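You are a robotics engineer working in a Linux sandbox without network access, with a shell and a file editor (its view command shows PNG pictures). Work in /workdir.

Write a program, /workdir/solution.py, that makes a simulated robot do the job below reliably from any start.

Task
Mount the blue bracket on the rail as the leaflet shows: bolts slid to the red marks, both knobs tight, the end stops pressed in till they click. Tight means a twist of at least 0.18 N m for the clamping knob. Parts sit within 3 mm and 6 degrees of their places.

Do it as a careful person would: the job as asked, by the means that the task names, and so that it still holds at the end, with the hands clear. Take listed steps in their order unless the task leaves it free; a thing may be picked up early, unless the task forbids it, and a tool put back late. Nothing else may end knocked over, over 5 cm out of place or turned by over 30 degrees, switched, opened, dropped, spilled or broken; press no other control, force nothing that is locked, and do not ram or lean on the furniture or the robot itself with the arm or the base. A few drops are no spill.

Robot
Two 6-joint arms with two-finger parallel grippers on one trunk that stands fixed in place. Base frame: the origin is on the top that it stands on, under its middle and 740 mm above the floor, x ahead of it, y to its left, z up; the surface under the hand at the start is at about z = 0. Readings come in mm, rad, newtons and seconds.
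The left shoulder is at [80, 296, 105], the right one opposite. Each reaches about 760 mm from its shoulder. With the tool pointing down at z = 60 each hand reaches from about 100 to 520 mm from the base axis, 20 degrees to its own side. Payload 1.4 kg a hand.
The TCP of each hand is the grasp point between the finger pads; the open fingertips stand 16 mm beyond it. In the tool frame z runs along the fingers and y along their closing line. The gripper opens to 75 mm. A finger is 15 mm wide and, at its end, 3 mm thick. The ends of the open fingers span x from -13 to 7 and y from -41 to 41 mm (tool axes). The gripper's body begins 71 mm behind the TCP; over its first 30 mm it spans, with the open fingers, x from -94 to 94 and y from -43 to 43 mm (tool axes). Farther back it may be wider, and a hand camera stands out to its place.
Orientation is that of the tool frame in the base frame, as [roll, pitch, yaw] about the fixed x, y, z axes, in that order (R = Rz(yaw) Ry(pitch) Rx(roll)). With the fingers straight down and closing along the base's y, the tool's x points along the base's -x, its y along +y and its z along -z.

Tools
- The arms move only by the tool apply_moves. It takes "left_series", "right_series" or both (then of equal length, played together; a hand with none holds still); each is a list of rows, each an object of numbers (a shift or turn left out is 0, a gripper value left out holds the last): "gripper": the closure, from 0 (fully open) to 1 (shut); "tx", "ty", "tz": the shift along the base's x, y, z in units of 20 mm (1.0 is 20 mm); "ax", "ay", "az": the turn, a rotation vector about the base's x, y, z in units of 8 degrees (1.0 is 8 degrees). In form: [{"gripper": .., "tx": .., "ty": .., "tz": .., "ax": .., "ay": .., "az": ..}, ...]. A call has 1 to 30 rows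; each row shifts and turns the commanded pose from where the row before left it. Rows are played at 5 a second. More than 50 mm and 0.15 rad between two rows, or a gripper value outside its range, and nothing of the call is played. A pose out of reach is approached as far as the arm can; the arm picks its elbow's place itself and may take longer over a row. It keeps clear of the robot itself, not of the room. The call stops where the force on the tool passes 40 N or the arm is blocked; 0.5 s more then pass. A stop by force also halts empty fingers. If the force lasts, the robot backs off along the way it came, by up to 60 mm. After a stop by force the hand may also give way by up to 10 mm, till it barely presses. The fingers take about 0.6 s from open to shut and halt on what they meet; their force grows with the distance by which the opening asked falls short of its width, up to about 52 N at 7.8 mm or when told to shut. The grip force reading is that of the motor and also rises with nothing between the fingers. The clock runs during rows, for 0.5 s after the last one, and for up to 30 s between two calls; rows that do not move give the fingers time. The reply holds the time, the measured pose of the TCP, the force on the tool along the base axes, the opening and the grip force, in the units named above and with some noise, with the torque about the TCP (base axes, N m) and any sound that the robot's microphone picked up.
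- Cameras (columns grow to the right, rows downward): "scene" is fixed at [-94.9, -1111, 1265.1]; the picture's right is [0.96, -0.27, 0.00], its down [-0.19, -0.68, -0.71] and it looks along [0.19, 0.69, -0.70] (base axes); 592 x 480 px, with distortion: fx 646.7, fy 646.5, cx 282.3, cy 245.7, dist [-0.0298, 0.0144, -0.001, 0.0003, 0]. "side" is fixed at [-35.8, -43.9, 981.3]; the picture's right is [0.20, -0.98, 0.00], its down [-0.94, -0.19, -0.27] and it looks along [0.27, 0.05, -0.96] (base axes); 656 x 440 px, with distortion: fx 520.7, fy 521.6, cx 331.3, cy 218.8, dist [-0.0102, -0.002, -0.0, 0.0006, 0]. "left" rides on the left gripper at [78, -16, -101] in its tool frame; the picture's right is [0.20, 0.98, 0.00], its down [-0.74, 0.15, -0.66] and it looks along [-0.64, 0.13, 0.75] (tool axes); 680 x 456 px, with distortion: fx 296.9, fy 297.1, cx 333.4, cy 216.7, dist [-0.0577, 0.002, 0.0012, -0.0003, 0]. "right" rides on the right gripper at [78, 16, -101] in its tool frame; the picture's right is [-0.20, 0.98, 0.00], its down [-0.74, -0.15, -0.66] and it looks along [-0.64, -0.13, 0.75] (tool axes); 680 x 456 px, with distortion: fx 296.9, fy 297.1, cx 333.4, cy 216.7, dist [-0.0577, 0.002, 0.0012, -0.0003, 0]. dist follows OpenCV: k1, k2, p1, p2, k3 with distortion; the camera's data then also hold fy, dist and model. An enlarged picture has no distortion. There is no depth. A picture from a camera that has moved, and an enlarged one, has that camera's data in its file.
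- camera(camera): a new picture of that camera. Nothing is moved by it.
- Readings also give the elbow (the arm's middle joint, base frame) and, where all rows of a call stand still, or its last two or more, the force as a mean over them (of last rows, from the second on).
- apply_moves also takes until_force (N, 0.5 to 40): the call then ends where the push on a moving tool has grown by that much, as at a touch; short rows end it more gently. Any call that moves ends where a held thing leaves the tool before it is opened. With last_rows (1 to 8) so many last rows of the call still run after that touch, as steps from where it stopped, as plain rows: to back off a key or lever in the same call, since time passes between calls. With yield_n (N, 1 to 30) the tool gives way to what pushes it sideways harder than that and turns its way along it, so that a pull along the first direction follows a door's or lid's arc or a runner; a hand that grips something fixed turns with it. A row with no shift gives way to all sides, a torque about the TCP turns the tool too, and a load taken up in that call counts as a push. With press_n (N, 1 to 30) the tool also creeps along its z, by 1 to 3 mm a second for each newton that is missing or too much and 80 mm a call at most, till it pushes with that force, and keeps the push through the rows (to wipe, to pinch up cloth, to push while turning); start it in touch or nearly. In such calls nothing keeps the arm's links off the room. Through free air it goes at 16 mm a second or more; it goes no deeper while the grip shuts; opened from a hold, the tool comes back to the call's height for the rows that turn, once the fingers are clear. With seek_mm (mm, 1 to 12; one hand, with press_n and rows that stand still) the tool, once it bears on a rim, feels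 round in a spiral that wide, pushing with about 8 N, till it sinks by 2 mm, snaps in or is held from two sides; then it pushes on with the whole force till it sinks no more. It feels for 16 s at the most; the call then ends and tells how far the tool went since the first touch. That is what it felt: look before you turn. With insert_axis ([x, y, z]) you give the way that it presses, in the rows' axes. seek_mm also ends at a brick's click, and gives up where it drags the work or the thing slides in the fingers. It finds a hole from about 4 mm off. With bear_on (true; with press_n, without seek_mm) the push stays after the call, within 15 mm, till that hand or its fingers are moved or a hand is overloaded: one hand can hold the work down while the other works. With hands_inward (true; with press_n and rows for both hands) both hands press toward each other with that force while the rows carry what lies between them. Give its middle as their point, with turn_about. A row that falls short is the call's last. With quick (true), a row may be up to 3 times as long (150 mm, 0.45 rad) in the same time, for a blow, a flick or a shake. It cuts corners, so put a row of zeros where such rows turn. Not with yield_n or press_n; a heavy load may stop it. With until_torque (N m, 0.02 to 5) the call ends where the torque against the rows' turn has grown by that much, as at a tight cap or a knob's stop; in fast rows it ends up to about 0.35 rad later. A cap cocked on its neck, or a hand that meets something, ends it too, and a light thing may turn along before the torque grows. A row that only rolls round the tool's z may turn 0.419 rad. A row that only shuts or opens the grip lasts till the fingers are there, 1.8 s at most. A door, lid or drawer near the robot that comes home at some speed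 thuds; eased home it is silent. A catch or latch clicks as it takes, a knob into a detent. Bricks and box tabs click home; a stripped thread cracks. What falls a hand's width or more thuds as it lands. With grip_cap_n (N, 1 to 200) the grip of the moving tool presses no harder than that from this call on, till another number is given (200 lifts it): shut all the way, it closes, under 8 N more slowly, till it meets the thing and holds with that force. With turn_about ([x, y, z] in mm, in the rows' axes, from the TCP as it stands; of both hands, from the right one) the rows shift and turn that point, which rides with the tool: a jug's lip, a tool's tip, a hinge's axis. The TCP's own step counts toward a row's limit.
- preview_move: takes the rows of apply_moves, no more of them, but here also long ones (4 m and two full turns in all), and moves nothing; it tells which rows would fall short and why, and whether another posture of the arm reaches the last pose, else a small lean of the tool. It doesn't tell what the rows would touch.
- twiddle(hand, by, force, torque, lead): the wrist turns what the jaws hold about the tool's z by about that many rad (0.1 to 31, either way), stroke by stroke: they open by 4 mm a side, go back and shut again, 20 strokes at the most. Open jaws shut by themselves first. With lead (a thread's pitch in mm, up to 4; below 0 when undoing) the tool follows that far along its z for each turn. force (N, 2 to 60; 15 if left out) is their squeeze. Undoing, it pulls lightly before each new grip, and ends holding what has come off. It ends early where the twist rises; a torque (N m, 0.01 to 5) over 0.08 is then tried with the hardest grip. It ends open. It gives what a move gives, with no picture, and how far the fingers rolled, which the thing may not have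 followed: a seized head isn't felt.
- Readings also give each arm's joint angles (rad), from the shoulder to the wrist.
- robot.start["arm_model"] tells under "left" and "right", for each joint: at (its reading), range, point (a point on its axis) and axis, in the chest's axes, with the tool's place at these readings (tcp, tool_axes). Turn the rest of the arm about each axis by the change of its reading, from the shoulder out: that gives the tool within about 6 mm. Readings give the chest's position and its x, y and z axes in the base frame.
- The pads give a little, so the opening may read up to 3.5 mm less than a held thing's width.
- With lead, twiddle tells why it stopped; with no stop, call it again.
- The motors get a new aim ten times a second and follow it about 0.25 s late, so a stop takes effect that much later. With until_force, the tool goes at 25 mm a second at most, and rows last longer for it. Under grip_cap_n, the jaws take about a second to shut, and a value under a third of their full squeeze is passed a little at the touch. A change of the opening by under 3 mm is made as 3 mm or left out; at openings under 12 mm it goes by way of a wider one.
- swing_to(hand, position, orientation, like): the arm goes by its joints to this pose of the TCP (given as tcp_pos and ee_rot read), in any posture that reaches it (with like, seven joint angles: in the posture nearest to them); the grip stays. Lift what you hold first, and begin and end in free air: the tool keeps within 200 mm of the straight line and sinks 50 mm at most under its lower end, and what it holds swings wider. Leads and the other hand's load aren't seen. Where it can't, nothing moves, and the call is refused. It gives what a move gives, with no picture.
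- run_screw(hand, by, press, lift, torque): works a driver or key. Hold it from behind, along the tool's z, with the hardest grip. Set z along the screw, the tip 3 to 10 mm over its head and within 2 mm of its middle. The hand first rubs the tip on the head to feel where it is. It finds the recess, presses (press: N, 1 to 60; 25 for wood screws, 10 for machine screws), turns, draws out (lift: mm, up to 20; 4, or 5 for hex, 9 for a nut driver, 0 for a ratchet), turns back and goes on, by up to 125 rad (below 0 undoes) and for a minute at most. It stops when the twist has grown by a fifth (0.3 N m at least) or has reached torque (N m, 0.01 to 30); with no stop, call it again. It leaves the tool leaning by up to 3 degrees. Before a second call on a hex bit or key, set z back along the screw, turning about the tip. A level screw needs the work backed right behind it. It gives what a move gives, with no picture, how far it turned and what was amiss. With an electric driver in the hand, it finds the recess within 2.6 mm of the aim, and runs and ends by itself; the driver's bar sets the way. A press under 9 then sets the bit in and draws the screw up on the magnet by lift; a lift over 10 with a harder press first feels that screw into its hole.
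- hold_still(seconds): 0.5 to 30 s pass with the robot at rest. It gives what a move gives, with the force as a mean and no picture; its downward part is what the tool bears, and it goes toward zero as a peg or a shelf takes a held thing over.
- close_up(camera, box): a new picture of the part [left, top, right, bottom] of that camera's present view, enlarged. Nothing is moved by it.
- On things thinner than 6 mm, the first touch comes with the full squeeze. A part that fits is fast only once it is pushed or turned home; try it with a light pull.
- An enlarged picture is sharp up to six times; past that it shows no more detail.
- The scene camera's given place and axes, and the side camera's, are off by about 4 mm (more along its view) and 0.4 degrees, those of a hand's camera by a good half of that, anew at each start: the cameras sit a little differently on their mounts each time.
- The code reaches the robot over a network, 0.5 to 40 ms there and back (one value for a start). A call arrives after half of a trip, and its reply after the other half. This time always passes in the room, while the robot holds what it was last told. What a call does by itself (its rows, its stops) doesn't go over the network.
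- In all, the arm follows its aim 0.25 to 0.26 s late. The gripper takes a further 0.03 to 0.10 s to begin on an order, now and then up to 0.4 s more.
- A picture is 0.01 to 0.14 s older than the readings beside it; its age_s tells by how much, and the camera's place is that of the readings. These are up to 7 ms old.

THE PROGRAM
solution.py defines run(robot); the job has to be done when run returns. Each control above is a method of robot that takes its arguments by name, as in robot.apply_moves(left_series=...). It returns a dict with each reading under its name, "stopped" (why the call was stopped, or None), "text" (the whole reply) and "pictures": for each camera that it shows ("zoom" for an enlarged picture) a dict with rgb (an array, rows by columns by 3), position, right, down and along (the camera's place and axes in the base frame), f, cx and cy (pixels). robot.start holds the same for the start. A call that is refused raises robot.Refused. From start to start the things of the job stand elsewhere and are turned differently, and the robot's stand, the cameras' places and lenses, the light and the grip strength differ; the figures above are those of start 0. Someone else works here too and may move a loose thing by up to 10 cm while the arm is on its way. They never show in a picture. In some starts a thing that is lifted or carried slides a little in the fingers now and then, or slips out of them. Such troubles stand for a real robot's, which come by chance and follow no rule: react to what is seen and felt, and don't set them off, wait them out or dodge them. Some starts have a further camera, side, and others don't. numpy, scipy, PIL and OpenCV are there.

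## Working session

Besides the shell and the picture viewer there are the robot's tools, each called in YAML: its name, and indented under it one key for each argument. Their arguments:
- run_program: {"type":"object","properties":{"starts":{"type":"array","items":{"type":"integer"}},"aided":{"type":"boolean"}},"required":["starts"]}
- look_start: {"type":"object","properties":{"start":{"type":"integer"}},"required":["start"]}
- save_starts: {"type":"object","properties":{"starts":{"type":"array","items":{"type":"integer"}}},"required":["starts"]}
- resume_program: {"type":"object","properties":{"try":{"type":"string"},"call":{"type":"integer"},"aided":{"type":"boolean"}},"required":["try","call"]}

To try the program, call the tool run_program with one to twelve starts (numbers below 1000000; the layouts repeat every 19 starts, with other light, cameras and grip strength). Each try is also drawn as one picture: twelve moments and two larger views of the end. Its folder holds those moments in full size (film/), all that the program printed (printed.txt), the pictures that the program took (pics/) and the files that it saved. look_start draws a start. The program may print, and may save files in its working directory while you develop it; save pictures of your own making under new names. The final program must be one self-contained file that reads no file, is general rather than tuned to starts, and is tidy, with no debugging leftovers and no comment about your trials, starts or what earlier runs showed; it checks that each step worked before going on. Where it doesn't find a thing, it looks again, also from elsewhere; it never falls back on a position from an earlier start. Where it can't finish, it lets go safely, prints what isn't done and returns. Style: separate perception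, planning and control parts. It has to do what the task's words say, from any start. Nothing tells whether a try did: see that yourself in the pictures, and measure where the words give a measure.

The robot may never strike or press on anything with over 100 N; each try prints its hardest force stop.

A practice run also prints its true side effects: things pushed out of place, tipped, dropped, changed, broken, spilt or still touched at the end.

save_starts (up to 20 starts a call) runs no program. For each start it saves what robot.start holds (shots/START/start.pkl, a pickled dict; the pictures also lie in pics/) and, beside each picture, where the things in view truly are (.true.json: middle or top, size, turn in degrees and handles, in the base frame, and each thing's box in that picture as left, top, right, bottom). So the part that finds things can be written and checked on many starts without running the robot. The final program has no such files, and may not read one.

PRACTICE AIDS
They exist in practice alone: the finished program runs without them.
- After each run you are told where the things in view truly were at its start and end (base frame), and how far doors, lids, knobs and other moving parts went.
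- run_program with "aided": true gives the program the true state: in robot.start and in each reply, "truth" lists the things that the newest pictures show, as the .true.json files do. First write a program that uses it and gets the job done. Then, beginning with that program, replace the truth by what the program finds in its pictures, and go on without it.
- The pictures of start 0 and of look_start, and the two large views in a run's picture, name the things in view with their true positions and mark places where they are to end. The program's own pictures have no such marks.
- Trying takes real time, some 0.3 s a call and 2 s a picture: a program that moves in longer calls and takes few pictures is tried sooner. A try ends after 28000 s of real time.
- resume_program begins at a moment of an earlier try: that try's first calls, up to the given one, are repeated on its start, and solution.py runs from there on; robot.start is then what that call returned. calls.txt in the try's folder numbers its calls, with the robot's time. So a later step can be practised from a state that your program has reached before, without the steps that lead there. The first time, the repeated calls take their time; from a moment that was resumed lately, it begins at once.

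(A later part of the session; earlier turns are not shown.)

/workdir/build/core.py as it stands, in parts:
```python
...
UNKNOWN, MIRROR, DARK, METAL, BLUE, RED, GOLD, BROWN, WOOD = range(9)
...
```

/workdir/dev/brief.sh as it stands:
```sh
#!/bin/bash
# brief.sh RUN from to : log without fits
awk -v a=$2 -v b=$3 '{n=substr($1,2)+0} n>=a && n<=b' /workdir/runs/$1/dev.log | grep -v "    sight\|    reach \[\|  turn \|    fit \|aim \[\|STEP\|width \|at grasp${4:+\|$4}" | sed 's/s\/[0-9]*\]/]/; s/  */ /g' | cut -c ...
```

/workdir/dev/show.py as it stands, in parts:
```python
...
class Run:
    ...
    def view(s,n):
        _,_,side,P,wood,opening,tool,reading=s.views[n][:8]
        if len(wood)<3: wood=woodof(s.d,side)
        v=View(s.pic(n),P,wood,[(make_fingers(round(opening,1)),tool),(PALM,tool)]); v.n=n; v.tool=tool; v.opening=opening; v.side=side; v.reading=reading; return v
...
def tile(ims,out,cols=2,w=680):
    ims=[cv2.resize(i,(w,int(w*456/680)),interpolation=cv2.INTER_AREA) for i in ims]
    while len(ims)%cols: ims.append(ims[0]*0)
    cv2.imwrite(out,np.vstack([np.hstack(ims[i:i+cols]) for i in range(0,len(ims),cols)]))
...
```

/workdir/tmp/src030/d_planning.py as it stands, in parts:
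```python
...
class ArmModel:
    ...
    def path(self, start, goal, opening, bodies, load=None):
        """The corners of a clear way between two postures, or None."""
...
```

```bash
cd /workdir && dev/brief.sh 030_start56 0 520 "push" | head -230
```

```text
[22 42] locate RAIL pic 22 sup 0.67 col 0.36 strain 0.4 score 0.81 [202. 16.7 36.1] tilt 2.1 1.2s
[28 53] locate RAIL pic 28 sup 0.51 col 0.37 strain 0.1 score 0.66 [205.4 19. 27.4] tilt 0.9 0.9s
[30 57] locate RAIL pic 30 sup 0.60 col 0.31 strain 0.6 score 0.73 [205.1 17.8 27.8] tilt 1.1 0.8s
[33 62] locate RAIL pic 33 sup 0.54 col 0.32 strain 0.0 score 0.67 [205.4 21.7 26.4] tilt 0.4 0.7s
[40 78] locate RAIL pic 40 sup 0.61 col 0.25 strain 0.9 score 0.70 [207.9 20.5 26.7] tilt 0.7 0.7s
[45 93] locate RAIL pic 45 sup 0.75 col 0.79 strain 0.1 score 1.06 [208.1 25.7 24.6] tilt 1.6 1.0s
[54 107] locate RAIL pic 54 sup 0.56 col 0.42 strain 0.8 score 0.73 [206.8 21.7 27.4] tilt 0.5 0.9s
[65 131] calibrated 0.9421682390207569 17 [array([ -1.9, -2.2, -23.5, 35.6, 25. , -30.2]), array([-16.1, 2.9, -4.9, 39.5, -43. , -17.3])] [a
[70 142] locate BOLT pic 70 sup 0.20 col 0.13 strain 0.2 score 0.25 [ 351.8 -166. 23.5] tilt 0.6 0.5s
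[71 142] locate BOLT pic 71 sup 0.20 col 0.52 strain 1.7 score 0.40 [ 230.1 -173.8 13.2] tilt 100.5 0.6s
[72 142] locate BOLT pic 72 sup 0.15 col 0.50 strain 0.4 score 0.35 [ 232.3 -241.2 14. ] tilt 106.3 0.7s
[73 142] locate BOLT pic 73 sup 0.00 col 0.52 strain 0.2 score 0.21 [186. -96.8 22.9] tilt 0.8 0.7s
[74 142] locate BOLT pic 74 sup 0.25 col 0.30 strain 0.9 score 0.36 [ 301.9 -269.4 15.2] tilt 105.7 0.5s
[75 142] locate BRACKET pic 75 sup 0.69 col 0.94 strain 0.8 score 1.06 [ 299.9 -205.8 33.1] tilt 0.1 1.1s
[75 142] settled BRACKET pic 75 sup 0.69 col 0.94 strain 0.0 score 1.07 [ 299.9 -205.8 33.1] tilt 0.1 0.0s
[76 142] locate KNOB pic 76 sup 0.47 col 0.44 strain 0.8 score 0.64 [ 229. -240.8 20.1] tilt 3.0 0.8s
[76 142] settled KNOB pic 76 sup 0.50 col 0.44 strain 0.5 score 0.68 [ 228.2 -240.4 21.4] tilt 0.1 0.0s
[77 142] locate KNOB pic 77 sup 0.06 col 0.14 strain 0.8 score 0.11 [ 249.8 -178.3 12.5] tilt 177.9 0.4s
[78 142] locate KNOB pic 78 sup 0.43 col 0.39 strain 3.6 score 0.56 [ 226.2 -171.8 23.5] tilt 4.6 0.9s
[78 142] settled KNOB pic 78 sup 0.39 col 0.40 strain 0.1 score 0.55 [ 226.4 -171.9 24. ] tilt 0.1 0.0s
[81 152] locate BOLT pic 81 sup 0.27 col 0.50 strain 3.6 score 0.45 [ 101.7 -363. 14.4] tilt 98.5 0.5s
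[82 152] locate BOLT pic 82 sup 0.23 col 0.41 strain 0.2 score 0.39 [ 99.4 -215.4 10.8] tilt 92.1 0.6s
[83 152] locate BOLT pic 83 sup 0.00 col 0.29 strain 0.5 score 0.11 [ 190.3 -100.5 21.5] tilt 1.2 0.5s
[86 157] locate BOLT pic 86 sup 0.24 col 0.19 strain 0.3 score 0.31 [ 56.8 -210. 21.1] tilt 2.3 0.6s
[87 157] locate BOLT pic 87 sup 0.26 col 0.12 strain 0.1 score 0.31 [ 288. -245.3 22.4] tilt 0.9 0.5s
[88 157] locate STOP pic 88 sup 0.50 col 0.81 strain 2.7 score 0.81 [ 350.9 -297.5 9.7] tilt 0.7 1.0s
[88 157] settled STOP pic 88 sup 0.52 col 0.80 strain 0.0 score 0.84 [ 351.1 -297.7 9.3] tilt 0.0 0.0s
[89 157] locate STOP pic 89 sup 0.69 col 0.97 strain 0.7 score 1.08 [ 239.2 -319.4 21.3] tilt 0.6 0.9s
[89 157] settled STOP pic 89 sup 0.69 col 0.97 strain 0.0 score 1.08 [ 239.2 -319.3 21.7] tilt 0.1 0.0s
[94 172] locate BOLT pic 94 sup 0.11 col 0.70 strain 0.3 score 0.39 [ 24.2 -49.1 14.9] tilt 106.3 0.6s
[95 172] locate BOLT pic 95 sup 0.22 col 0.25 strain 0.3 score 0.32 [ 97.4 -214. 12.6] tilt 91.8 0.6s
[100 184] locate BOLT pic 100 sup 0.17 col 0.52 strain 0.3 score 0.38 [ 194.4 -584.6 15.1] tilt 104.3 0.6s
[101 184] locate BOLT pic 101 sup 0.00 col 0.00 strain 0.0 score 0.00 [ 0. 0. 16.] tilt 0.0 0.4s
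[102 184] locate BOLT pic 102 sup 0.25 col 0.44 strain 1.7 score 0.42 [ 99.2 -383.3 16.7] tilt 100.1 0.6s
[106 194] locate BOLT pic 106 sup 0.64 col 0.71 strain 1.6 score 0.91 [281.1 257.1 22.8] tilt 0.7 0.4s
[106 194] settled BOLT pic 106 sup 0.64 col 0.71 strain 0.1 score 0.92 [280.9 256.9 23. ] tilt 0.1 0.0s
[107 194] locate BOLT pic 107 sup 0.35 col 0.49 strain 3.0 score 0.53 [256.6 158. 5.6] tilt 93.2 0.4s
[110 198] locate BOLT pic 110 sup 0.00 col 0.05 strain 0.2 score 0.02 [248.1 89.5 12.3] tilt 93.7 0.5s
[113 202] locate BOLT pic 113 sup 0.32 col 0.51 strain 1.3 score 0.51 [255.6 159.3 7.5] tilt 90.3 0.4s
[114 202] locate WASHER pic 114 sup 0.60 col 0.78 strain 2.8 score 0.90 [205.1 253.2 20.5] tilt 6.8 0.1s
[114 202] settled WASHER pic 114 sup 0.57 col 0.78 strain 0.1 score 0.88 [205. 253.1 21. ] tilt 0.1 0.0s
[115 202] locate WASHER pic 115 sup 0.60 col 0.81 strain 4.8 score 0.90 [227.9 318.4 23.6] tilt 3.3 0.1s
[115 202] settled WASHER pic 115 sup 0.59 col 0.81 strain 0.8 score 0.91 [227.9 317.6 25.2] tilt 0.1 0.0s
[120 215] locate BOLT pic 120 sup 0.37 col 0.75 strain 2.9 score 0.65 [260.6 157.4 4.5] tilt 94.4 0.5s
[120 215] settled BOLT pic 120 sup 0.35 col 0.75 strain 0.1 score 0.65 [260.8 157.4 4.1] tilt 93.7 0.0s
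[124 226] locate BOARD0 pic 93 sup 0.30 col 0.37 strain 0.8 score 0.45 [ 263.2 -237.5 5.4] tilt 0.1 0.3s
[124 226] locate BOARD1 pic 93 sup 0.36 col 0.48 strain 0.7 score 0.55 [ 268.2 -242.5 6.1] tilt 0.1 0.3s
[124 226] plan bolt left 2.1 end 1 lean 0 [279.9 257.1 82.5] 22.0 None
[127 234] locate BOLT pic 127 sup 0.62 col 0.70 strain 0.4 score 0.90 [280.3 255.5 26.2] tilt 0.9 0.4s
[127 234] settled BOLT pic 127 sup 0.61 col 0.70 strain 1.1 score 0.89 [280.2 255.5 26.6] tilt 0.5 0.0s
[127 234] plan bolt left 0.5 end 1 lean 0 [279.3 255.5 86.1] 22.0 None
[136 252] held 0.69 [-0.8 0.1 0.1 0.8 -2.8 5.4]
[139 258] held 0.71 [ -0.5 0.1 0.1 -2.1 -10.1 6.4]
[143 263] held 0.90 [ 0.1 -0. -0.1 -0.4 -2.3 0.2]
[147 269] held 0.86 [-0. -0. 0.1 0.7 0.9 -1.5]
[168 294] held 0.55 [-0.3 0.1 0.1 -1.1 -5.3 -0. ]
[168 294] short 0.7326531331880588
[173 299] mounted bolt 1 0.45 [-1.1 0. -0. -0.4 -0.9 2. ]
[173 299] DONE bolt 1
[173 299] plan bolt left 25.1 end 0 lean 4 [257.6 148.2 54.9] 22.0 [325.1 358.4 16.7]
[176 313] locate BOLT pic 176 sup 0.57 col 0.56 strain 0.3 score 0.79 [260. 158.4 2.3] tilt 94.0 0.5s
[176 313] settled BOLT pic 176 sup 0.56 col 0.56 strain 0.0 score 0.79 [260. 158.7 1.9] tilt 93.7 0.0s
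[176 313] plan bolt left 23.2 end 0 lean 4 [257. 149.4 52.7] 22.0 [325.1 358.4 16.7]
[191 353] held 0.71 [-0.5 -0. -0. 0.7 5.4 3.2]
[199 373] locate BOLT pic 199 sup 0.36 col 0.42 strain 0.8 score 0.52 [345.2 351.3 16.2] tilt 105.1 0.6s
[199 373] settled BOLT pic 199 sup 0.33 col 0.42 strain 0.0 score 0.50 [345.1 351.4 16.6] tilt 106.7 0.0s
[199 373] plan bolt left 20.3 end 0 lean 47 [326.8 359.6 62.8] 22.0 [326.8 355.5 33.3]
[202 387] locate BOLT pic 202 sup 0.08 col 0.11 strain 0.8 score 0.13 [324.9 371.9 24.3] tilt 3.9 0.5s
[202 387] TROUBLE the bolt isn't where it was
[219 424] locate BOLT pic 219 sup 0.31 col 0.50 strain 0.6 score 0.51 [344.4 349.7 12.9] tilt 107.5 0.5s
[220 424] locate BOLT pic 220 sup 0.32 col 0.69 strain 0.2 score 0.59 [417.4 244.3 14.8] tilt 106.3 0.5s
[221 424] locate BOLT pic 221 sup 0.19 col 0.15 strain 0.5 score 0.24 [ 97.7 230.2 11.2] tilt 91.2 0.5s
[224 429] locate BOLT pic 224 sup 0.23 col 0.53 strain 1.7 score 0.43 [341.2 348.7 16. ] tilt 99.8 0.5s
[227 432] locate BOLT pic 227 sup 0.28 col 0.52 strain 0.3 score 0.48 [346.7 349.2 12.1] tilt 106.8 0.5s
[228 432] locate BOLT pic 228 sup 0.17 col 0.61 strain 0.0 score 0.42 [395.2 235.5 15.3] tilt 106.3 0.5s
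[231 436] locate BOLT pic 231 sup 0.19 col 0.56 strain 0.4 score 0.41 [342.6 354.1 11.2] tilt 97.3 0.6s
[234 440] locate BOLT pic 234 sup 0.18 col 0.25 strain 3.2 score 0.27 [114.4 602.1 9.6] tilt 94.1 0.6s
[239 453] locate BOLT pic 239 sup 0.25 col 0.60 strain 2.2 score 0.48 [350.7 357.6 7.6] tilt 99.5 0.5s
[240 453] locate BOLT pic 240 sup 0.11 col 0.73 strain 0.1 score 0.41 [55.6 6.9 15.1] tilt 105.6 0.6s
[241 453] locate BOLT pic 241 sup 0.09 col 0.27 strain 0.6 score 0.20 [195.9 -48.7 57.3] tilt 0.7 0.5s
[248 472] locate BOLT pic 248 sup 0.14 col 0.26 strain 1.7 score 0.24 [155.4 623.9 13.1] tilt 106.7 0.5s
[249 472] locate BOLT pic 249 sup 0.15 col 0.20 strain 0.4 score 0.23 [ 48.2 595.1 13.3] tilt 106.7 0.5s
[254 482] locate BOLT pic 254 sup 0.25 col 0.21 strain 1.0 score 0.33 [ 45.1 200.9 14.7] tilt 101.2 0.5s
[258 494] locate BOLT pic 258 sup 0.38 col 0.51 strain 6.0 score 0.55 [149. -61.3 55.3] tilt 13.9 0.6s
[261 498] locate BOLT pic 261 sup 0.20 col 0.30 strain 0.4 score 0.32 [ 58.2 -198.5 11.6] tilt 92.0 0.5s
[262 498] locate BOLT pic 262 sup 0.00 col 0.48 strain 0.1 score 0.19 [184.1 -96.7 12. ] tilt 93.6 0.5s
[265 501] locate BOLT pic 265 sup 0.20 col 0.30 strain 0.0 score 0.32 [ 61.1 -207.5 11.7] tilt 93.7 0.5s
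[266 501] locate BOLT pic 266 sup 0.00 col 0.50 strain 0.9 score 0.20 [188.2 -97.9 22.4] tilt 5.5 0.6s
[267 501] locate BOLT pic 267 sup 0.10 col 0.68 strain 0.1 score 0.37 [ 43.7 -36.6 15.2] tilt 107.0 0.5s
[268 501] locate BOLT pic 268 sup 0.28 col 0.36 strain 0.5 score 0.42 [164. -76.4 49.7] tilt 90.3 0.6s
[271 506] locate BOLT pic 271 sup 0.25 col 0.35 strain 0.1 score 0.38 [ 61.1 -200.7 12. ] tilt 92.8 0.5s
[272 506] locate BOLT pic 272 sup 0.00 col 0.43 strain 1.1 score 0.17 [188.2 -97.5 22. ] tilt 4.1 0.6s
[273 506] locate BOLT pic 273 sup 0.00 col 0.08 strain 6.7 score -0.00 [ 293.4 -165.4 12.5] tilt 82.0 0.4s
[274 506] locate BOLT pic 274 sup 0.24 col 0.33 strain 0.3 score 0.37 [164.7 -77.5 48.2] tilt 90.8 0.6s
[277 510] locate BOLT pic 277 sup 0.11 col 0.68 strain 0.5 score 0.38 [ 49.1 -33.1 11.6] tilt 94.6 0.4s
[278 510] locate BOLT pic 278 sup 0.00 col 0.00 strain 0.0 score 0.00 [ 0. 0. 16.] tilt 0.0 0.3s
[279 510] locate BOLT pic 279 sup 0.23 col 0.27 strain 0.8 score 0.33 [ 74.6 -202.6 15.7] tilt 105.6 0.5s
[282 515] locate BOLT pic 282 sup 0.00 col 0.51 strain 1.7 score 0.19 [186.5 -98.9 17.5] tilt 106.4 0.5s
[283 515] locate BOLT pic 283 sup 0.10 col 0.67 strain 0.0 score 0.37 [ 27.6 -46.5 14.8] tilt 106.9 0.4s
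[284 515] locate BOLT pic 284 sup 0.35 col 0.30 strain 1.2 score 0.47 [181.5 -80.9 63.9] tilt 0.8 0.5s
[287 520] locate BOLT pic 287 sup 0.19 col 0.18 strain 0.4 score 0.26 [208. -98.6 11.8] tilt 91.0 0.4s
[291 531] locate BOLT pic 291 sup 0.27 col 0.23 strain 0.4 score 0.37 [ 83.1 -204.8 11.2] tilt 91.0 0.5s
[292 531] locate BOLT pic 292 sup 0.00 col 0.27 strain 0.2 score 0.11 [187.5 -98. 22.4] tilt 1.8 0.6s
[293 531] locate BOLT pic 293 sup 0.13 col 0.18 strain 0.3 score 0.20 [ 299.1 -274.1 15. ] tilt 103.6 0.4s
[297 543] locate BOLT pic 297 sup 0.27 col 0.51 strain 1.8 score 0.46 [ 98.9 -371.7 15. ] tilt 101.6 0.6s
[298 543] locate BOLT pic 298 sup 0.26 col 0.40 strain 0.2 score 0.42 [ 97.1 -221.4 11.7] tilt 91.9 0.5s
[299 543] locate BOLT pic 299 sup 0.19 col 0.09 strain 0.1 score 0.23 [ 288.2 -244.3 22.2] tilt 0.3 0.4s
[304 557] locate BOLT pic 304 sup 0.10 col 0.70 strain 0.1 score 0.38 [ 24.2 -48.7 14.9] tilt 106.6 0.6s
[305 557] locate BOLT pic 305 sup 0.21 col 0.25 strain 0.4 score 0.31 [ 97.3 -213.7 13.1] tilt 90.8 0.6s
[306 557] locate BOLT pic 306 sup 0.12 col 0.07 strain 0.3 score 0.14 [ 441.2 -256.4 12.2] tilt 107.5 0.6s
[307 557] locate BOLT pic 307 sup 0.00 col 0.55 strain 0.5 score 0.22 [185.8 -73. 15.8] tilt 106.0 0.5s
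[308 557] locate BOLT pic 308 sup 0.15 col 0.17 strain 0.1 score 0.22 [ 297.2 -271.6 15. ] tilt 105.4 0.4s
[309 557] locate BOLT pic 309 sup 0.00 col 0.11 strain 0.0 score 0.04 [ 454.4 -294. 14.7] tilt 106.7 0.6s
[314 572] locate BOLT pic 314 sup 0.00 col 0.00 strain 0.0 score 0.00 [ 0. 0. 16.] tilt 0.0 0.4s
[317 575] locate BOLT pic 317 sup 0.00 col 0.00 strain 0.0 score 0.00 [ 0. 0. 16.] tilt 0.0 0.4s
[318 575] locate BOLT pic 318 sup 0.15 col 0.45 strain 1.1 score 0.33 [ 185.1 -584. 12.2] tilt 94.2 0.6s
[319 575] locate BOLT pic 319 sup 0.22 col 0.35 strain 0.1 score 0.36 [ 100.6 -234.4 15.5] tilt 105.9 0.5s
[320 575] locate BOLT pic 320 sup 0.00 col 0.00 strain 0.0 score 0.00 [ 0. 0. 16.] tilt 0.0 0.4s
[323 580] locate BOLT pic 323 sup 0.30 col 0.49 strain 3.2 score 0.48 [ 97.1 -369.4 13. ] tilt 93.0 0.6s
[329 591] locate BOLT pic 329 sup 0.29 col 0.52 strain 3.0 score 0.48 [348. 351.5 5.3] tilt 99.2 0.5s
[332 594] locate BOLT pic 332 sup 0.35 col 0.48 strain 1.4 score 0.53 [342.9 351.6 12. ] tilt 105.9 0.5s
[335 598] locate BOLT pic 335 sup 0.28 col 0.43 strain 2.3 score 0.44 [346.1 354.1 4.4] tilt 87.5 0.5s
[336 598] locate BOLT pic 336 sup 0.14 col 0.40 strain 0.3 score 0.30 [201.8 594.7 11.7] tilt 96.1 0.6s
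[341 606] locate BOLT pic 341 sup 0.04 col 0.10 strain 0.2 score 0.08 [300.7 350.6 22.8] tilt 1.1 0.6s
[342 606] locate BOLT pic 342 sup 0.26 col 0.45 strain 0.2 score 0.44 [343.7 349.3 12.3] tilt 91.9 0.5s
[343 606] locate BOLT pic 343 sup 0.16 col 0.25 strain 0.1 score 0.26 [393.1 592.2 14.2] tilt 106.8 0.6s
[347 617] locate BOLT pic 347 sup 0.00 col 0.04 strain 0.0 score 0.02 [532.8 420.4 11.8] tilt 93.7 0.6s
[353 628] locate BOLT pic 353 sup 0.17 col 0.49 strain 0.3 score 0.36 [344.8 358.1 11.1] tilt 91.7 0.4s
[356 634] locate BOLT pic 356 sup 0.02 col 0.20 strain 0.1 score 0.10 [368.8 638. 11.4] tilt 94.2 0.5s
[357 634] locate BOLT pic 357 sup 0.24 col 0.33 strain 0.6 score 0.37 [244.5 404.1 14.7] tilt 107.4 0.6s
[360 640] locate BOLT pic 360 sup 0.13 col 0.59 strain 0.5 score 0.36 [ 457.1 -150.7 14.1] tilt 104.4 0.6s
[361 644] ! apply_moves None left hand out of reach, approached as far as the arm can: row 11 (row 11: the arm would meet the robot's body; 
[361 644] TROUBLE the left arm stopped: out of reach
[375 668] locate BOLT pic 375 sup 0.24 col 0.53 strain 2.6 score 0.43 [347.9 349.9 9.2] tilt 109.0 0.5s
[378 672] locate BOLT pic 378 sup 0.32 col 0.42 strain 1.5 score 0.48 [342.8 350.2 12.9] tilt 108.5 0.6s
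[381 675] locate BOLT pic 381 sup 0.28 col 0.54 strain 1.1 score 0.49 [344.5 349.5 14.8] tilt 103.2 0.5s
[385 684] locate BOLT pic 385 sup 0.29 col 0.49 strain 0.5 score 0.49 [344.1 353.4 9.4] tilt 94.4 0.5s
[388 689] locate BOLT pic 388 sup 0.18 col 0.01 strain 0.6 score 0.18 [120. 655.1 9.1] tilt 94.4 0.6s
[389 689] locate BOLT pic 389 sup 0.20 col 0.44 strain 1.8 score 0.37 [181.7 613.5 13.5] tilt 106.9 0.6s
[390 689] locate BOLT pic 390 sup 0.28 col 0.29 strain 0.9 score 0.40 [221. 631. 12.] tilt 90.2 0.5s
[399 715] locate BOLT pic 399 sup 0.26 col 0.54 strain 3.1 score 0.46 [343.8 353.3 11.9] tilt 86.0 0.5s
[402 720] locate BOLT pic 402 sup 0.33 col 0.37 strain 2.1 score 0.47 [219.8 591.1 12.4] tilt 93.8 0.5s
[407 729] locate BOLT pic 407 sup 0.00 col 0.19 strain 0.6 score 0.07 [148.2 -52.3 47.3] tilt 94.2 0.5s
[411 741] locate BOLT pic 411 sup 0.00 col 0.63 strain 0.3 score 0.25 [46.5 -1.4 22.1] tilt 1.8 0.6s
[412 741] locate BOLT pic 412 sup 0.00 col 0.41 strain 0.1 score 0.16 [131.9 -72.3 16.1] tilt 106.1 0.6s
[413 741] locate BOLT pic 413 sup 0.31 col 0.35 strain 5.2 score 0.43 [152.3 -70.2 56.7] tilt 107.8 0.6s
[416 748] locate BOLT pic 416 sup 0.12 col 0.68 strain 0.1 score 0.39 [ 35.1 -39.7 14.3] tilt 107.2 0.6s
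[417 748] locate BOLT pic 417 sup 0.17 col 0.32 strain 0.4 score 0.29 [ 55.3 -199.6 15.2] tilt 103.8 0.6s
[418 748] locate BOLT pic 418 sup 0.46 col 0.45 strain 0.8 score 0.63 [152.2 -66.2 61.8] tilt 1.1 0.6s
[418 748] settled BOLT pic 418 sup 0.46 col 0.45 strain 0.1 score 0.64 [152.3 -66.3 62.3] tilt 0.1 0.0s
[418 748] plan bolt right 2.4 end -1 lean 0 [151.9 -67.2 121.8] 22.0 None
[421 757] locate BOLT pic 421 sup 0.30 col 0.41 strain 0.3 score 0.46 [153.4 -79.5 53.7] tilt 92.8 0.7s
[421 757] TROUBLE the bolt isn't where it was
[435 782] locate BOLT pic 435 sup 0.12 col 0.70 strain 0.1 score 0.40 [ 44.7 -29.8 14.6] tilt 107.5 0.5s
[436 782] locate BOLT pic 436 sup 0.27 col 0.34 strain 0.7 score 0.40 [ 48.9 -204.9 15.7] tilt 104.0 0.6s
[437 782] locate BOLT pic 437 sup 0.29 col 0.47 strain 0.3 score 0.48 [152.4 -77. 56.2] tilt 0.3 0.6s
[440 787] locate BOLT pic 440 sup 0.00 col 0.52 strain 1.1 score 0.20 [187.9 -88.6 12.9] tilt 90.2 0.6s
[441 787] locate BOLT pic 441 sup 0.33 col 0.53 strain 0.5 score 0.53 [ 300.9 -141.4 12.3] tilt 106.8 0.5s
[442 787] locate BOLT pic 442 sup 0.16 col 0.21 strain 0.3 score 0.25 [ 210.4 -196.9 10.8] tilt 93.0 0.6s
[443 787] locate BOLT pic 443 sup 0.28 col 0.50 strain 1.2 score 0.48 [166.2 -82.9 60.5] tilt 3.6 0.6s
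[447 801] locate BOLT pic 447 sup 0.14 col 0.38 strain 0.2 score 0.29 [ 43.1 -22. 23.3] tilt 0.5 0.5s
[448 801] locate BOLT pic 448 sup 0.28 col 0.30 strain 0.3 score 0.40 [ 77.5 -202.6 12.2] tilt 91.9 0.5s
[449 801] locate BOLT pic 449 sup 0.16 col 0.11 strain 0.6 score 0.20 [162.2 -70.2 49. ] tilt 94.1 0.6s
[452 807] locate BOLT pic 452 sup 0.20 col 0.32 strain 0.6 score 0.32 [ 310. -141.2 12.2] tilt 94.6 0.5s
[453 807] locate BOLT pic 453 sup 0.22 col 0.62 strain 0.6 score 0.46 [49.6 3.8 15.2] tilt 107.0 0.6s
[456 811] locate BOLT pic 456 sup 0.00 col 0.78 strain 0.5 score 0.31 [214.1 6.2 13. ] tilt 106.4 0.6s
[459 815] locate BOLT pic 459 sup 0.00 col -0.06 strain 0.0 score -0.02 [207.7 -59.2 11.9] tilt 93.7 0.4s
[460 815] locate BOLT pic 460 sup 0.08 col 0.66 strain 0.1 score 0.34 [50. 8.3 14. ] tilt 106.0 0.6s
[465 822] locate BOLT pic 465 sup 0.00 col 0.15 strain 0.0 score 0.06 [ 438.7 -203.4 22.2] tilt 0.0 0.6s
[466 822] locate BOLT pic 466 sup 0.00 col 0.09 strain 0.0 score 0.04 [203.3 -40.1 14.8] tilt 106.7 0.5s
[469 826] locate BOLT pic 469 sup 0.14 col 0.61 strain 0.2 score 0.38 [ 24.3 -46.7 10.9] tilt 94.3 0.5s
[470 826] locate BOLT pic 470 sup 0.09 col 0.14 strain 0.2 score 0.15 [ 247. -261.5 10.3] tilt 93.5 0.5s
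[471 826] locate BOLT pic 471 sup 0.20 col 0.37 strain 1.0 score 0.34 [ 303.5 -142.8 15.7] tilt 106.8 0.5s
[472 826] locate BOLT pic 472 sup 0.24 col 0.22 strain 1.1 score 0.32 [ 65.6 -206.2 18.9] tilt 101.7 0.5s
[473 826] locate BOLT pic 473 sup 0.10 col 0.08 strain 0.1 score 0.14 [ 328.9 -328.3 12.2] tilt 92.2 0.5s
[474 826] locate BOLT pic 474 sup 0.26 col 0.23 strain 0.8 score 0.35 [ 378.6 -203.5 11.2] tilt 94.4 0.5s
[479 844] locate BOLT pic 479 sup 0.00 col 0.65 strain 0.4 score 0.26 [46.1 -7.9 20.1] tilt 2.3 0.6s
[480 844] locate BOLT pic 480 sup 0.00 col 0.41 strain 0.1 score 0.16 [132.5 -73.4 15.5] tilt 106.4 0.6s
[481 844] locate BOLT pic 481 sup 0.32 col 0.34 strain 3.2 score 0.44 [153.5 -71.5 53.6] tilt 105.2 0.6s
[484 849] locate BOLT pic 484 sup 0.00 col 0.91 strain 0.2 score 0.36 [182.9 -63.6 12.5] tilt 94.5 0.5s
[485 849] locate BOLT pic 485 sup 0.20 col 0.19 strain 0.6 score 0.27 [168.9 -78. 48.4] tilt 91.9 0.5s
[488 854] locate BOLT pic 488 sup 0.23 col 0.32 strain 0.1 score 0.36 [ 96.2 -215.9 10.8] tilt 92.8 0.5s
[489 854] locate BOLT pic 489 sup 0.33 col 0.86 strain 0.7 score 0.67 [ 98.4 -362.9 15.3] tilt 104.8 0.5s
[489 854] settled BOLT pic 489 sup 0.37 col 0.86 strain 0.0 score 0.72 [ 98.4 -362.9 15.3] tilt 106.7 0.0s
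[489 854] TROUBLE no way to take the bolt
[502 878] locate BOLT pic 502 sup 0.10 col 0.14 strain 0.1 score 0.16 [ 357.2 -356. 11. ] tilt 93.4 0.6s
[503 878] locate BOLT pic 503 sup 0.20 col 0.16 strain 0.4 score 0.27 [ 335.7 -383.2 13.6] tilt 106.6 0.7s
[504 878] locate BOLT pic 504 sup 0.28 col 0.41 strain 5.1 score 0.42 [ 56.2 -397.8 16.8] tilt 104.7 0.6s
[505 878] locate BOLT pic 505 sup 0.22 col 0.19 strain 0.3 score 0.29 [ 278.4 -427.3 14.3] tilt 105.6 0.6s
[510 894] locate BOLT pic 510 sup 0.24 col 0.32 strain 0.2 score 0.37 [ 100. -213.3 15. ] tilt 106.3 0.6s
[511 894] locate BOLT pic 511 sup 0.00 col -0.01 strain 0.0 score -0.00 [188.4 -61.2 22. ] tilt 0.0 0.4s
[512 894] locate BOLT pic 512 sup 0.34 col 0.54 strain 0.2 score 0.56 [ 97.7 -367.3 12.4] tilt 91.2 0.5s
[513 894] locate BOLT pic 513 sup 0.00 col -0.09 strain 0.3 score -0.04 [ 280.6 -251.9 16.2] tilt 106.4 0.4s
[518 910] locate BOLT pic 518 sup 0.00 col 0.00 strain 0.0 score 0.00 [ 0. 0. 16.] tilt 0.0 0.4s
[519 910] locate BOLT pic 519 sup 0.25 col 0.45 strain 2.5 score 0.42 [ 99.4 -376.9 14.4] tilt 100.5 0.6s
```

```bash
cd /workdir && ls runs/030_start56 | head -40; ls runs/030_start56/film; cat dev/show.py; cat dev/why.py; cat dev/calls.py
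```

```text
calls.txt
dev.log
end.pkl
film
film.png
pics
printed.txt
solution.py
spy.pkl
step0.pkl
step1154.pkl
step124.pkl
step1389.pkl
step1618.pkl
step171.pkl
step173.pkl
step1859.pkl
step199.pkl
step20.pkl
step202.pkl
step361.pkl
step418.pkl
step421.pkl
step489.pkl
step65.pkl
step67.pkl
step704.pkl
step922.pkl
00_0s.png
01_82s.png
02_137s.png
03_283s.png
04_567s.png
05_881s.png
06_1099s.png
07_1508s.png
08_2070s.png
09_2690s.png
10_2992s.png
11_3380s.png
"""python dev/show.py RUN out.png [pic numbers | kind names]: draws logged fits"""
import sys,glob,json,os,pickle; sys.path.insert(0,'/workdir/dev')
from harness import *
from core import *
SH={n:(getattr(core,n).shape if hasattr(core,n) else BOARDS[int(n[-1])].shape) for n in NAMES.values()}
@lru_cache(None)
def woodof(d,side): return wood_chroma(dict(rgb=cv2.imread(d+'/pics/000_%s.png'%side)[...,::-1]))
class Run:
    def __init__(s,r):
        s.d=sorted(glob.glob(f'/workdir/runs/{r}*'),key=len)[0]; s.calls,s.fits=pickle.load(open(s.d+'/spy.pkl','rb'))
        files=sorted((f for f in glob.glob(s.d+'/pics/*.png') if not os.path.basename(f).startswith('000_')),key=lambda f:int(os.path.basename(f).split('_')[0]))
        cams=[c[0] for c in s.calls if c[1] in('camera','close_up')]
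        s.file=dict(zip(cams[::-1],files[::-1])); s.views={f[1]:f for f in s.fits if f[0]=='view'}
    def pic(s,n):
        f=s.file[n]; c=json.load(open(f[:-4]+'.json')); c['rgb']=cv2.imread(f)[...,::-1].copy(); return c
    def view(s,n):
        _,_,side,P,wood,opening,tool,reading=s.views[n][:8]
        if len(wood)<3: wood=woodof(s.d,side)
        v=View(s.pic(n),P,wood,[(make_fingers(round(opening,1)),tool),(PALM,tool)]); v.n=n; v.tool=tool; v.opening=opening; v.side=side; v.reading=reading; return v
    def shape(s,nm,n): return SH.get(nm) or make_fingers(round(s.views[n][5],1),0,4)
    def others(s,f): return [(s.shape(a,f[1][0]),T) for a,T in f[8] if a]
def draw(v,items,others=(),im=None,col=(0,255,0),hand=True):
    im=np.clip(v.image,0,255).astype(np.uint8)[...,::-1].copy() if im is None else im
    h=v.hand
    if not hand: v.hand=[]
    for sh,T in items:
        o=Outline(sh,T,v,list(others),3,spacing=3)
        for x,y in np.rint(o.pixels).astype(int): im[y,x]=col
    v.hand=h
    return im
def tile(ims,out,cols=2,w=680):
    ims=[cv2.resize(i,(w,int(w*456/680)),interpolation=cv2.INTER_AREA) for i in ims]
    while len(ims)%cols: ims.append(ims[0]*0)
    cv2.imwrite(out,np.vstack([np.hstack(ims[i:i+cols]) for i in range(0,len(ims),cols)]))
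if __name__=='__main__':
    r=Run(sys.argv[1]); sel=sys.argv[3:]; ims=[]
    ns=[n for n in r.views if str(n) in sel or any(f[0]=='fit' and f[1][0]==n and f[3] in sel for f in r.fits)]
    for n in ns:
        v=r.view(n); im=draw(v,v.hand[:1],col=(255,0,255),hand=False); txt=str(n)
        last={}
        for f in r.fits:
            if f[0]=='fit' and f[1][0]==n: 
                if f[3] not in last or f[2]=='settled' or f[5]+0.4*f[6]-0.005*min(f[7],16)>last[f[3]][5]+0.4*last[f[3]][6]-0.005*min(last[f[3]][7],16): last[f[3]]=f
        for f in last.values():
            im=draw(v,[(r.shape(f[3],n),f[4])],r.others(f),im,hand=f[3]!='FINGERS'); txt+=' %s %.2f/%.2f'%(f[3][:4],f[5],f[6])
        cv2.putText(im,txt,(4,20),0,0.65,(0,255,255),2); ims.append(im)
    c=1 if len(ims)==1 else 2 if len(ims)<=6 else 3 if len(ims)<=12 else 4
    tile(ims,sys.argv[2],c,[680,680,520,420][c-1]); print(ns)
"""why.py RUN call KIND: explains the plan for the loose parts of a kind"""
import sys; sys.path.insert(0,'/workdir/dev')
from show import *
core.log=lambda *a:None
job=restore('/workdir/runs/%s/step%s.pkl'%(sys.argv[1],sys.argv[2])); kind=getattr(core,sys.argv[3]); sc,arms=job.scene,job.arms
ends=[e for k,e in job.undone() if k is kind]
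print('rail',sc.rail[:2,3],heading(sc.rail[:3,0])/DEG,'ends',ends,'boards',[(b.pose[:2,3],round(heading(b.pose[:3,0])/DEG)) for b in sc.boards],'leaflet',sc.leaflet.pose[:2,3],round(heading(sc.leaflet.pose[:3,0])/DEG))
for part in [p for p in sc.loose+job.lost if p.kind is kind]:
    print('part',part.centre,'bottom %.1f'%part.bottom,'z',part.pose[:3,2],'x',part.pose[:3,0])
    part.pose,floor=sc.grounded(part)
    for arm in arms:
        b=sc.obstacles(arm,[part]); c,t=pick_costs(arm,kind,part.pose,floor,b); c0,_=pick_costs(arm,kind,part.pose,floor,[]); g=GRASPS[kind]
        goal=[route_costs(arm,kind,sc.rail@route_of(kind,e),g.tools,g.widths,b).min(0) for e in ends]
        print('  ',arm.side,'picks',np.isfinite(c).sum(),'of',np.isfinite(c0).sum(),'w/o bodies; min %.1f'%c.min(),'goal',[(int(np.isfinite(x).sum()),round(float(x.min()),1)) for x in goal],'post as read',arm.post_as_read()[1][:3,3])
    print('   spots',[s[:2].tolist() for s in free_spots(sc,part)])
    t0=time.time()
    try: t=plan_transfer(sc,part,ends); print('   plan',t.arm.side,'%.1f'%t.cost,t.end,None if t.relay is None else t.relay[:3,3],'%.1fs'%(time.time()-t0))
    except Trouble as e: print('  ',e)
import sys,pickle,glob; sys.path[:0]=['/workdir/dev']
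from harness import *
run=glob.glob('/workdir/runs/%s*'%sys.argv[1])[0]; a,b=int(sys.argv[2]),int(sys.argv[3])
calls,fits=pickle.load(open(run+'/spy.pkl','rb'))
np.set_printoptions(precision=2)
for n,name,k,r in calls:
    if a<=n<=b and name=='apply_moves':
        s='left' if 'left_series' in k else 'right'
        print(n,s,len(k[s+'_series']),np.array(r[s+'_tcp_pos']),np.array(r[s+'_joint angles'])[[0,1,3,4,5,6]],'w',r[s+'_width'],'F',np.array(r[s+'_wrist_force']),'Tz',r[s+'_ft_torque'][2])
        if len(sys.argv)>4: print('    ',[l for l in r['text'].split('\n') if not l.startswith(('left_','right_','clock','chest'))])
```

```bash
cd /workdir && python dev/show.py 030_start56 tmp/a.png 199 202 219 224 227 332 378 489 220
```

```text
[199, 202, 219, 220, 224, 227, 332, 378, 489]
```

View /workdir/tmp/a.png

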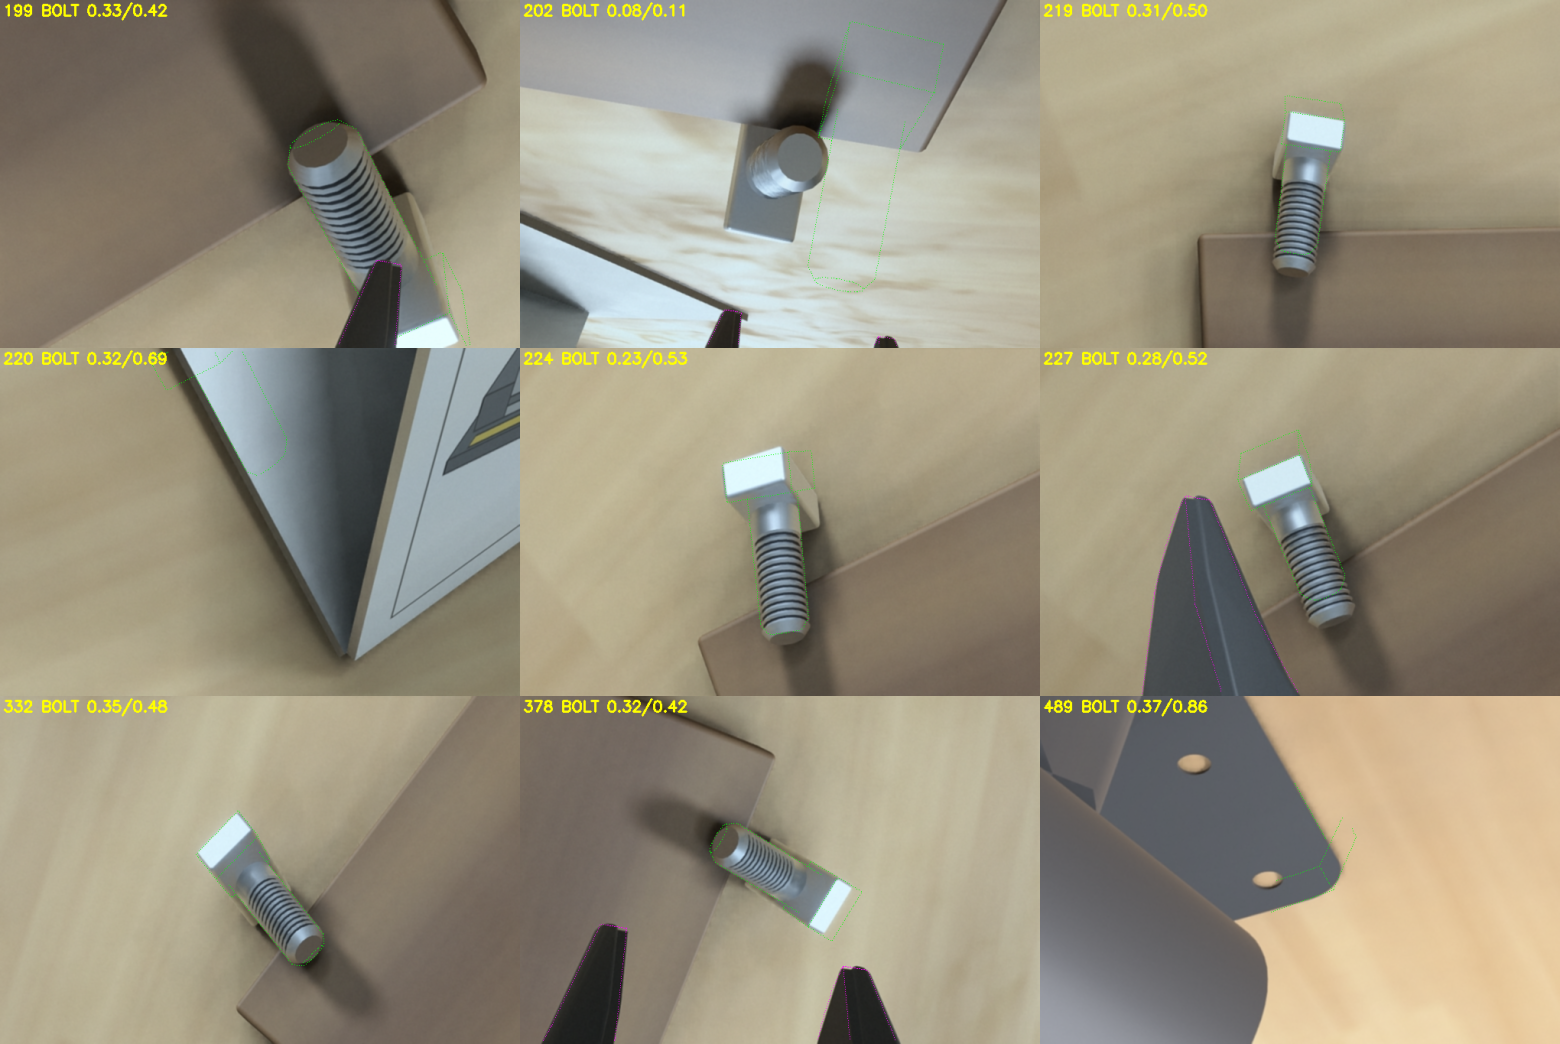

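```bash
cd /workdir && cat > dev/b1.py <<'EOF'
import sys; sys.path.insert(0,'/workdir/dev')
from show import *
r=Run(sys.argv[1]); ns=[c[0] for c in r.calls if c[1]=='camera' and int(sys.argv[2])<=c[0]<=int(sys.argv[3])]
print(ns); ims=[]
for n in ns:
    v=r.view(n); im=np.clip(v.image,0,255).astype(np.uint8)[...,::-1].copy()
    cv2.putText(im,'%d %s'%(n,np.round(r.views[n][4],2)),(4,20),0,0.65,(0,255,255),2)
    ims+= [im, cv2.cvtColor(np.uint8(v.colours[BROWN]*255),cv2.COLOR_GRAY2BGR)]
tile(ims,'tmp/a.png',6,300)
EOF
python dev/b1.py 030_start56 66 124; grep -c "BOARD" runs/030_start*/dev.log; grep "BOARD" runs/0{29,30}_start*/dev.log | awk '{print $1,$5,$15,$16,$17,$18,$19,$20}' | head -120
```

```text
[67, 69, 80, 85, 93, 99, 105, 109, 112, 119, 124]
runs/030_start39/dev.log:4
runs/030_start41/dev.log:4
runs/030_start42/dev.log:6
runs/030_start43/dev.log:4
runs/030_start44/dev.log:4
runs/030_start45/dev.log:4
runs/030_start46/dev.log:4
runs/030_start47/dev.log:4
runs/030_start48/dev.log:4
runs/030_start49/dev.log:4
runs/030_start50/dev.log:4
runs/030_start56/dev.log:2
runs/029_start21/dev.log:[130 pic [254. 300.5 4.4] tilt 0.1 0.3s
runs/029_start21/dev.log:[130 pic [257.7 297.1 2.9] tilt 0.2 0.3s
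runs/029_start21/dev.log:[130 pic [ 262. -238.1 5. ] tilt
runs/029_start21/dev.log:[130 pic [ 267.1 -243.1 5.2] tilt 0.1
runs/029_start24/dev.log:[121 pic [ 260. -238.2 6.2] tilt 0.0
runs/029_start24/dev.log:[121 pic [ 265.1 -242. 7.2] tilt 0.4
runs/029_start24/dev.log:[121 pic [260.2 304.6 6.8] tilt 0.5 0.3s
runs/029_start24/dev.log:[121 pic [255.9 305.5 5.4] tilt 0.2 0.3s
runs/029_start25/dev.log:[116 pic [268. 179.3 4.2] tilt 0.2 0.3s
runs/029_start25/dev.log:[116 pic [269. 185.4 4.9] tilt 0.1 0.3s
runs/029_start25/dev.log:[116 pic [ 260.3 -351.1 4.2] tilt 0.3
runs/029_start25/dev.log:[116 pic [ 265.6 -343.1 5.1] tilt 0.6
runs/029_start26/dev.log:[127 pic [240.7 327.9 5.8] tilt 0.2 0.4s
runs/029_start26/dev.log:[127 pic [237.3 324.2 6.6] tilt 0.1 0.3s
runs/029_start26/dev.log:[127 pic [ 260. -237.2 5.7] tilt 0.0
runs/029_start26/dev.log:[127 pic [ 265. -242.1 5.1] tilt 0.3
runs/029_start29/dev.log:[118 pic [ 210.5 -236.4 4.5] tilt 0.1
runs/029_start29/dev.log:[118 pic [ 215.6 -242.5 5.1] tilt 0.3
runs/029_start29/dev.log:[118 pic [215.1 322.6 5.3] tilt 0.2 0.3s
runs/029_start29/dev.log:[118 pic [209.7 326.9 5.7] tilt 0.1 0.3s
runs/029_start30/dev.log:[150 pic [265.2 320.8 6.4] tilt 0.3 0.3s
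runs/029_start30/dev.log:[150 pic [259.9 324.7 5.4] tilt 0.1 0.3s
runs/029_start30/dev.log:[150 pic [ 259.9 -196.3 6.4] tilt 0.2
runs/029_start30/dev.log:[150 pic [ 265. -191.6 5.9] tilt 0.2
runs/029_start32/dev.log:[118 pic [269.2 238.3 4.2] tilt 0.4 0.3s
runs/029_start32/dev.log:[118 pic [268.9 234.5 5.8] tilt 0.0 0.3s
runs/029_start32/dev.log:[118 pic [ 260.9 -287.3 6. ] tilt
runs/029_start32/dev.log:[118 pic [ 266.1 -292.5 6.4] tilt 0.2
runs/029_start33/dev.log:[113 pic [ 260.1 -236.6 6.2] tilt 0.0
runs/029_start33/dev.log:[113 pic [ 265. -241.3 6.1] tilt 0.2
runs/029_start33/dev.log:[113 pic [261. 273.1 6.3] tilt 0.2 0.3s
runs/029_start33/dev.log:[113 pic [256.8 278.6 6. ] tilt 0.0
runs/029_start34/dev.log:[123 pic [ 211.3 -238. 6.9] tilt 0.2
runs/029_start34/dev.log:[123 pic [ 216.1 -242.5 6.7] tilt 0.1
runs/029_start34/dev.log:[123 pic [209.3 285. 3.8] tilt 0.1 0.3s
runs/029_start34/dev.log:[123 pic [209.4 278.4 5.5] tilt 0.0 0.3s
runs/029_start35/dev.log:[127 pic [ 261. -286.5 4.5] tilt 0.1
runs/029_start35/dev.log:[127 pic [ 266.4 -292.6 5.6] tilt 0.5
runs/029_start35/dev.log:[127 pic [238.6 272.3 5.5] tilt 0.2 0.3s
runs/029_start35/dev.log:[127 pic [244.8 268.6 5.9] tilt 0.2 0.3s
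runs/029_start36/dev.log:[118 pic [238. 268.1 6.5] tilt 0.1 0.3s
runs/029_start36/dev.log:[118 pic [239.9 272.8 5.2] tilt 0.0 0.3s
runs/029_start36/dev.log:[118 pic [ 260.5 -236.3 6.1] tilt 0.0
runs/029_start36/dev.log:[118 pic [ 265.4 -241.3 6.1] tilt 0.0
runs/029_start38/dev.log:[121 pic [250.7 284.1 5.6] tilt 0.0 0.3s
runs/029_start38/dev.log:[121 pic [248.2 290.4 5.1] tilt 0.0 0.3s
runs/029_start38/dev.log:[121 pic [ 261. -238.3 6.7] tilt 0.1
runs/029_start38/dev.log:[121 pic [ 266.1 -243.7 6.5] tilt 0.3
runs/030_start39/dev.log:[120 pic [248. 286.6 6.1] tilt 0.1 0.3s
runs/030_start39/dev.log:[120 pic [249.5 290.3 5.9] tilt 0.1 0.3s
runs/030_start39/dev.log:[120 pic [ 261. -237. 6.6] tilt 0.1
runs/030_start39/dev.log:[120 pic [ 265.8 -242.8 4.9] tilt 0.3
runs/030_start41/dev.log:[118 pic [ 261.2 -287.9 5.8] tilt 0.0
runs/030_start41/dev.log:[118 pic [ 265.7 -292.9 4.8] tilt 0.1
runs/030_start41/dev.log:[118 pic [282.7 256.9 6. ] tilt 0.3
runs/030_start41/dev.log:[118 pic [278.3 251.4 6.2] tilt 0.0 0.3s
runs/030_start42/dev.log:[126 pic [ 259.2 -287.6 5.6] tilt 0.0
runs/030_start42/dev.log:[126 pic [ 264.3 -292.5 6.1] tilt 0.2
runs/030_start42/dev.log:[126 pic [284.4 204.2 5.2] tilt 0.1 0.4s
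runs/030_start42/dev.log:[126 pic [282.6 209.1 4.7] tilt 0.2 0.4s
runs/030_start42/dev.log:[126 pic [284.4 204.2 5.2] tilt 0.1 0.4s
runs/030_start42/dev.log:[126 pic [279.3 207.1 3.5] tilt 0.2 0.4s
runs/030_start43/dev.log:[112 pic [258.7 305.6 6.7] tilt 0.3 0.3s
runs/030_start43/dev.log:[112 pic [262.9 304.1 4. ] tilt 0.4
runs/030_start43/dev.log:[112 pic [ 260. -237.5 6.5] tilt 0.1
runs/030_start43/dev.log:[112 pic [ 264.8 -242.8 5.9] tilt 0.3
runs/030_start44/dev.log:[114 pic [267.7 179.1 4.9] tilt 0.1 0.4s
runs/030_start44/dev.log:[114 pic [271.1 185.3 5.1] tilt 0.1 0.4s
runs/030_start44/dev.log:[114 pic [ 261.1 -338.2 3.3] tilt 0.3
runs/030_start44/dev.log:[114 pic [ 266.4 -343.2 4.1] tilt 0.6
runs/030_start45/dev.log:[113 pic [240.2 326.3 6.3] tilt 0.2 0.4s
runs/030_start45/dev.log:[113 pic [233.6 328.9 6.6] tilt 0.1 0.3s
runs/030_start45/dev.log:[113 pic [ 260.2 -237.5 5. ] tilt
runs/030_start45/dev.log:[113 pic [ 265.2 -242.6 5.1] tilt 0.0
runs/030_start46/dev.log:[125 pic [ 259.8 -163.7 6.9] tilt 0.2
runs/030_start46/dev.log:[125 pic [ 264.7 -159.3 6.1] tilt 0.4
runs/030_start46/dev.log:[125 pic [1670. -122.1 6. ] tilt 0.0
runs/030_start46/dev.log:[125 pic [1674.8 -122.2 6.1] tilt 0.0 0.3s
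runs/030_start47/dev.log:[117 pic [237.1 314.7 5.1] tilt 0.1 0.3s
runs/030_start47/dev.log:[117 pic [242. 309.8 5.4] tilt 0.1 0.3s
runs/030_start47/dev.log:[117 pic [ 260.8 -237.3 8.5] tilt 0.2
runs/030_start47/dev.log:[117 pic [ 265.5 -242.2 6.6] tilt 0.2
runs/030_start48/dev.log:[119 pic [214.7 322.1 5. ] tilt 0.1
runs/030_start48/dev.log:[119 pic [209.3 326.5 5.1] tilt 0.1 0.3s
runs/030_start48/dev.log:[119 pic [ 210.9 -236.5 5.5] tilt 0.1
runs/030_start48/dev.log:[119 pic [ 215.9 -241.7 5.8] tilt 0.3
runs/030_start49/dev.log:[127 pic [264.8 320.4 4.7] tilt 0.2 0.3s
runs/030_start49/dev.log:[127 pic [268.6 325.9 5.2] tilt 0.1 0.3s
runs/030_start49/dev.log:[127 pic [ 264.1 -190.8 6.5] tilt 0.0
runs/030_start49/dev.log:[127 pic [ 265.6 -191.7 5.2] tilt 0.3
runs/030_start50/dev.log:[126 pic [262.5 278.8 6.2] tilt 0.4 0.3s
runs/030_start50/dev.log:[126 pic [256.9 276.6 5.6] tilt 0.1 0.3s
runs/030_start50/dev.log:[126 pic [ 262. -237.5 5.3] tilt 0.1
runs/030_start50/dev.log:[126 pic [ 266.6 -242.7 5.6] tilt 0.1
runs/030_start56/dev.log:[124 pic [ 263.2 -237.5 5.4] tilt 0.1
runs/030_start56/dev.log:[124 pic [ 268.2 -242.5 6.1] tilt 0.1
```

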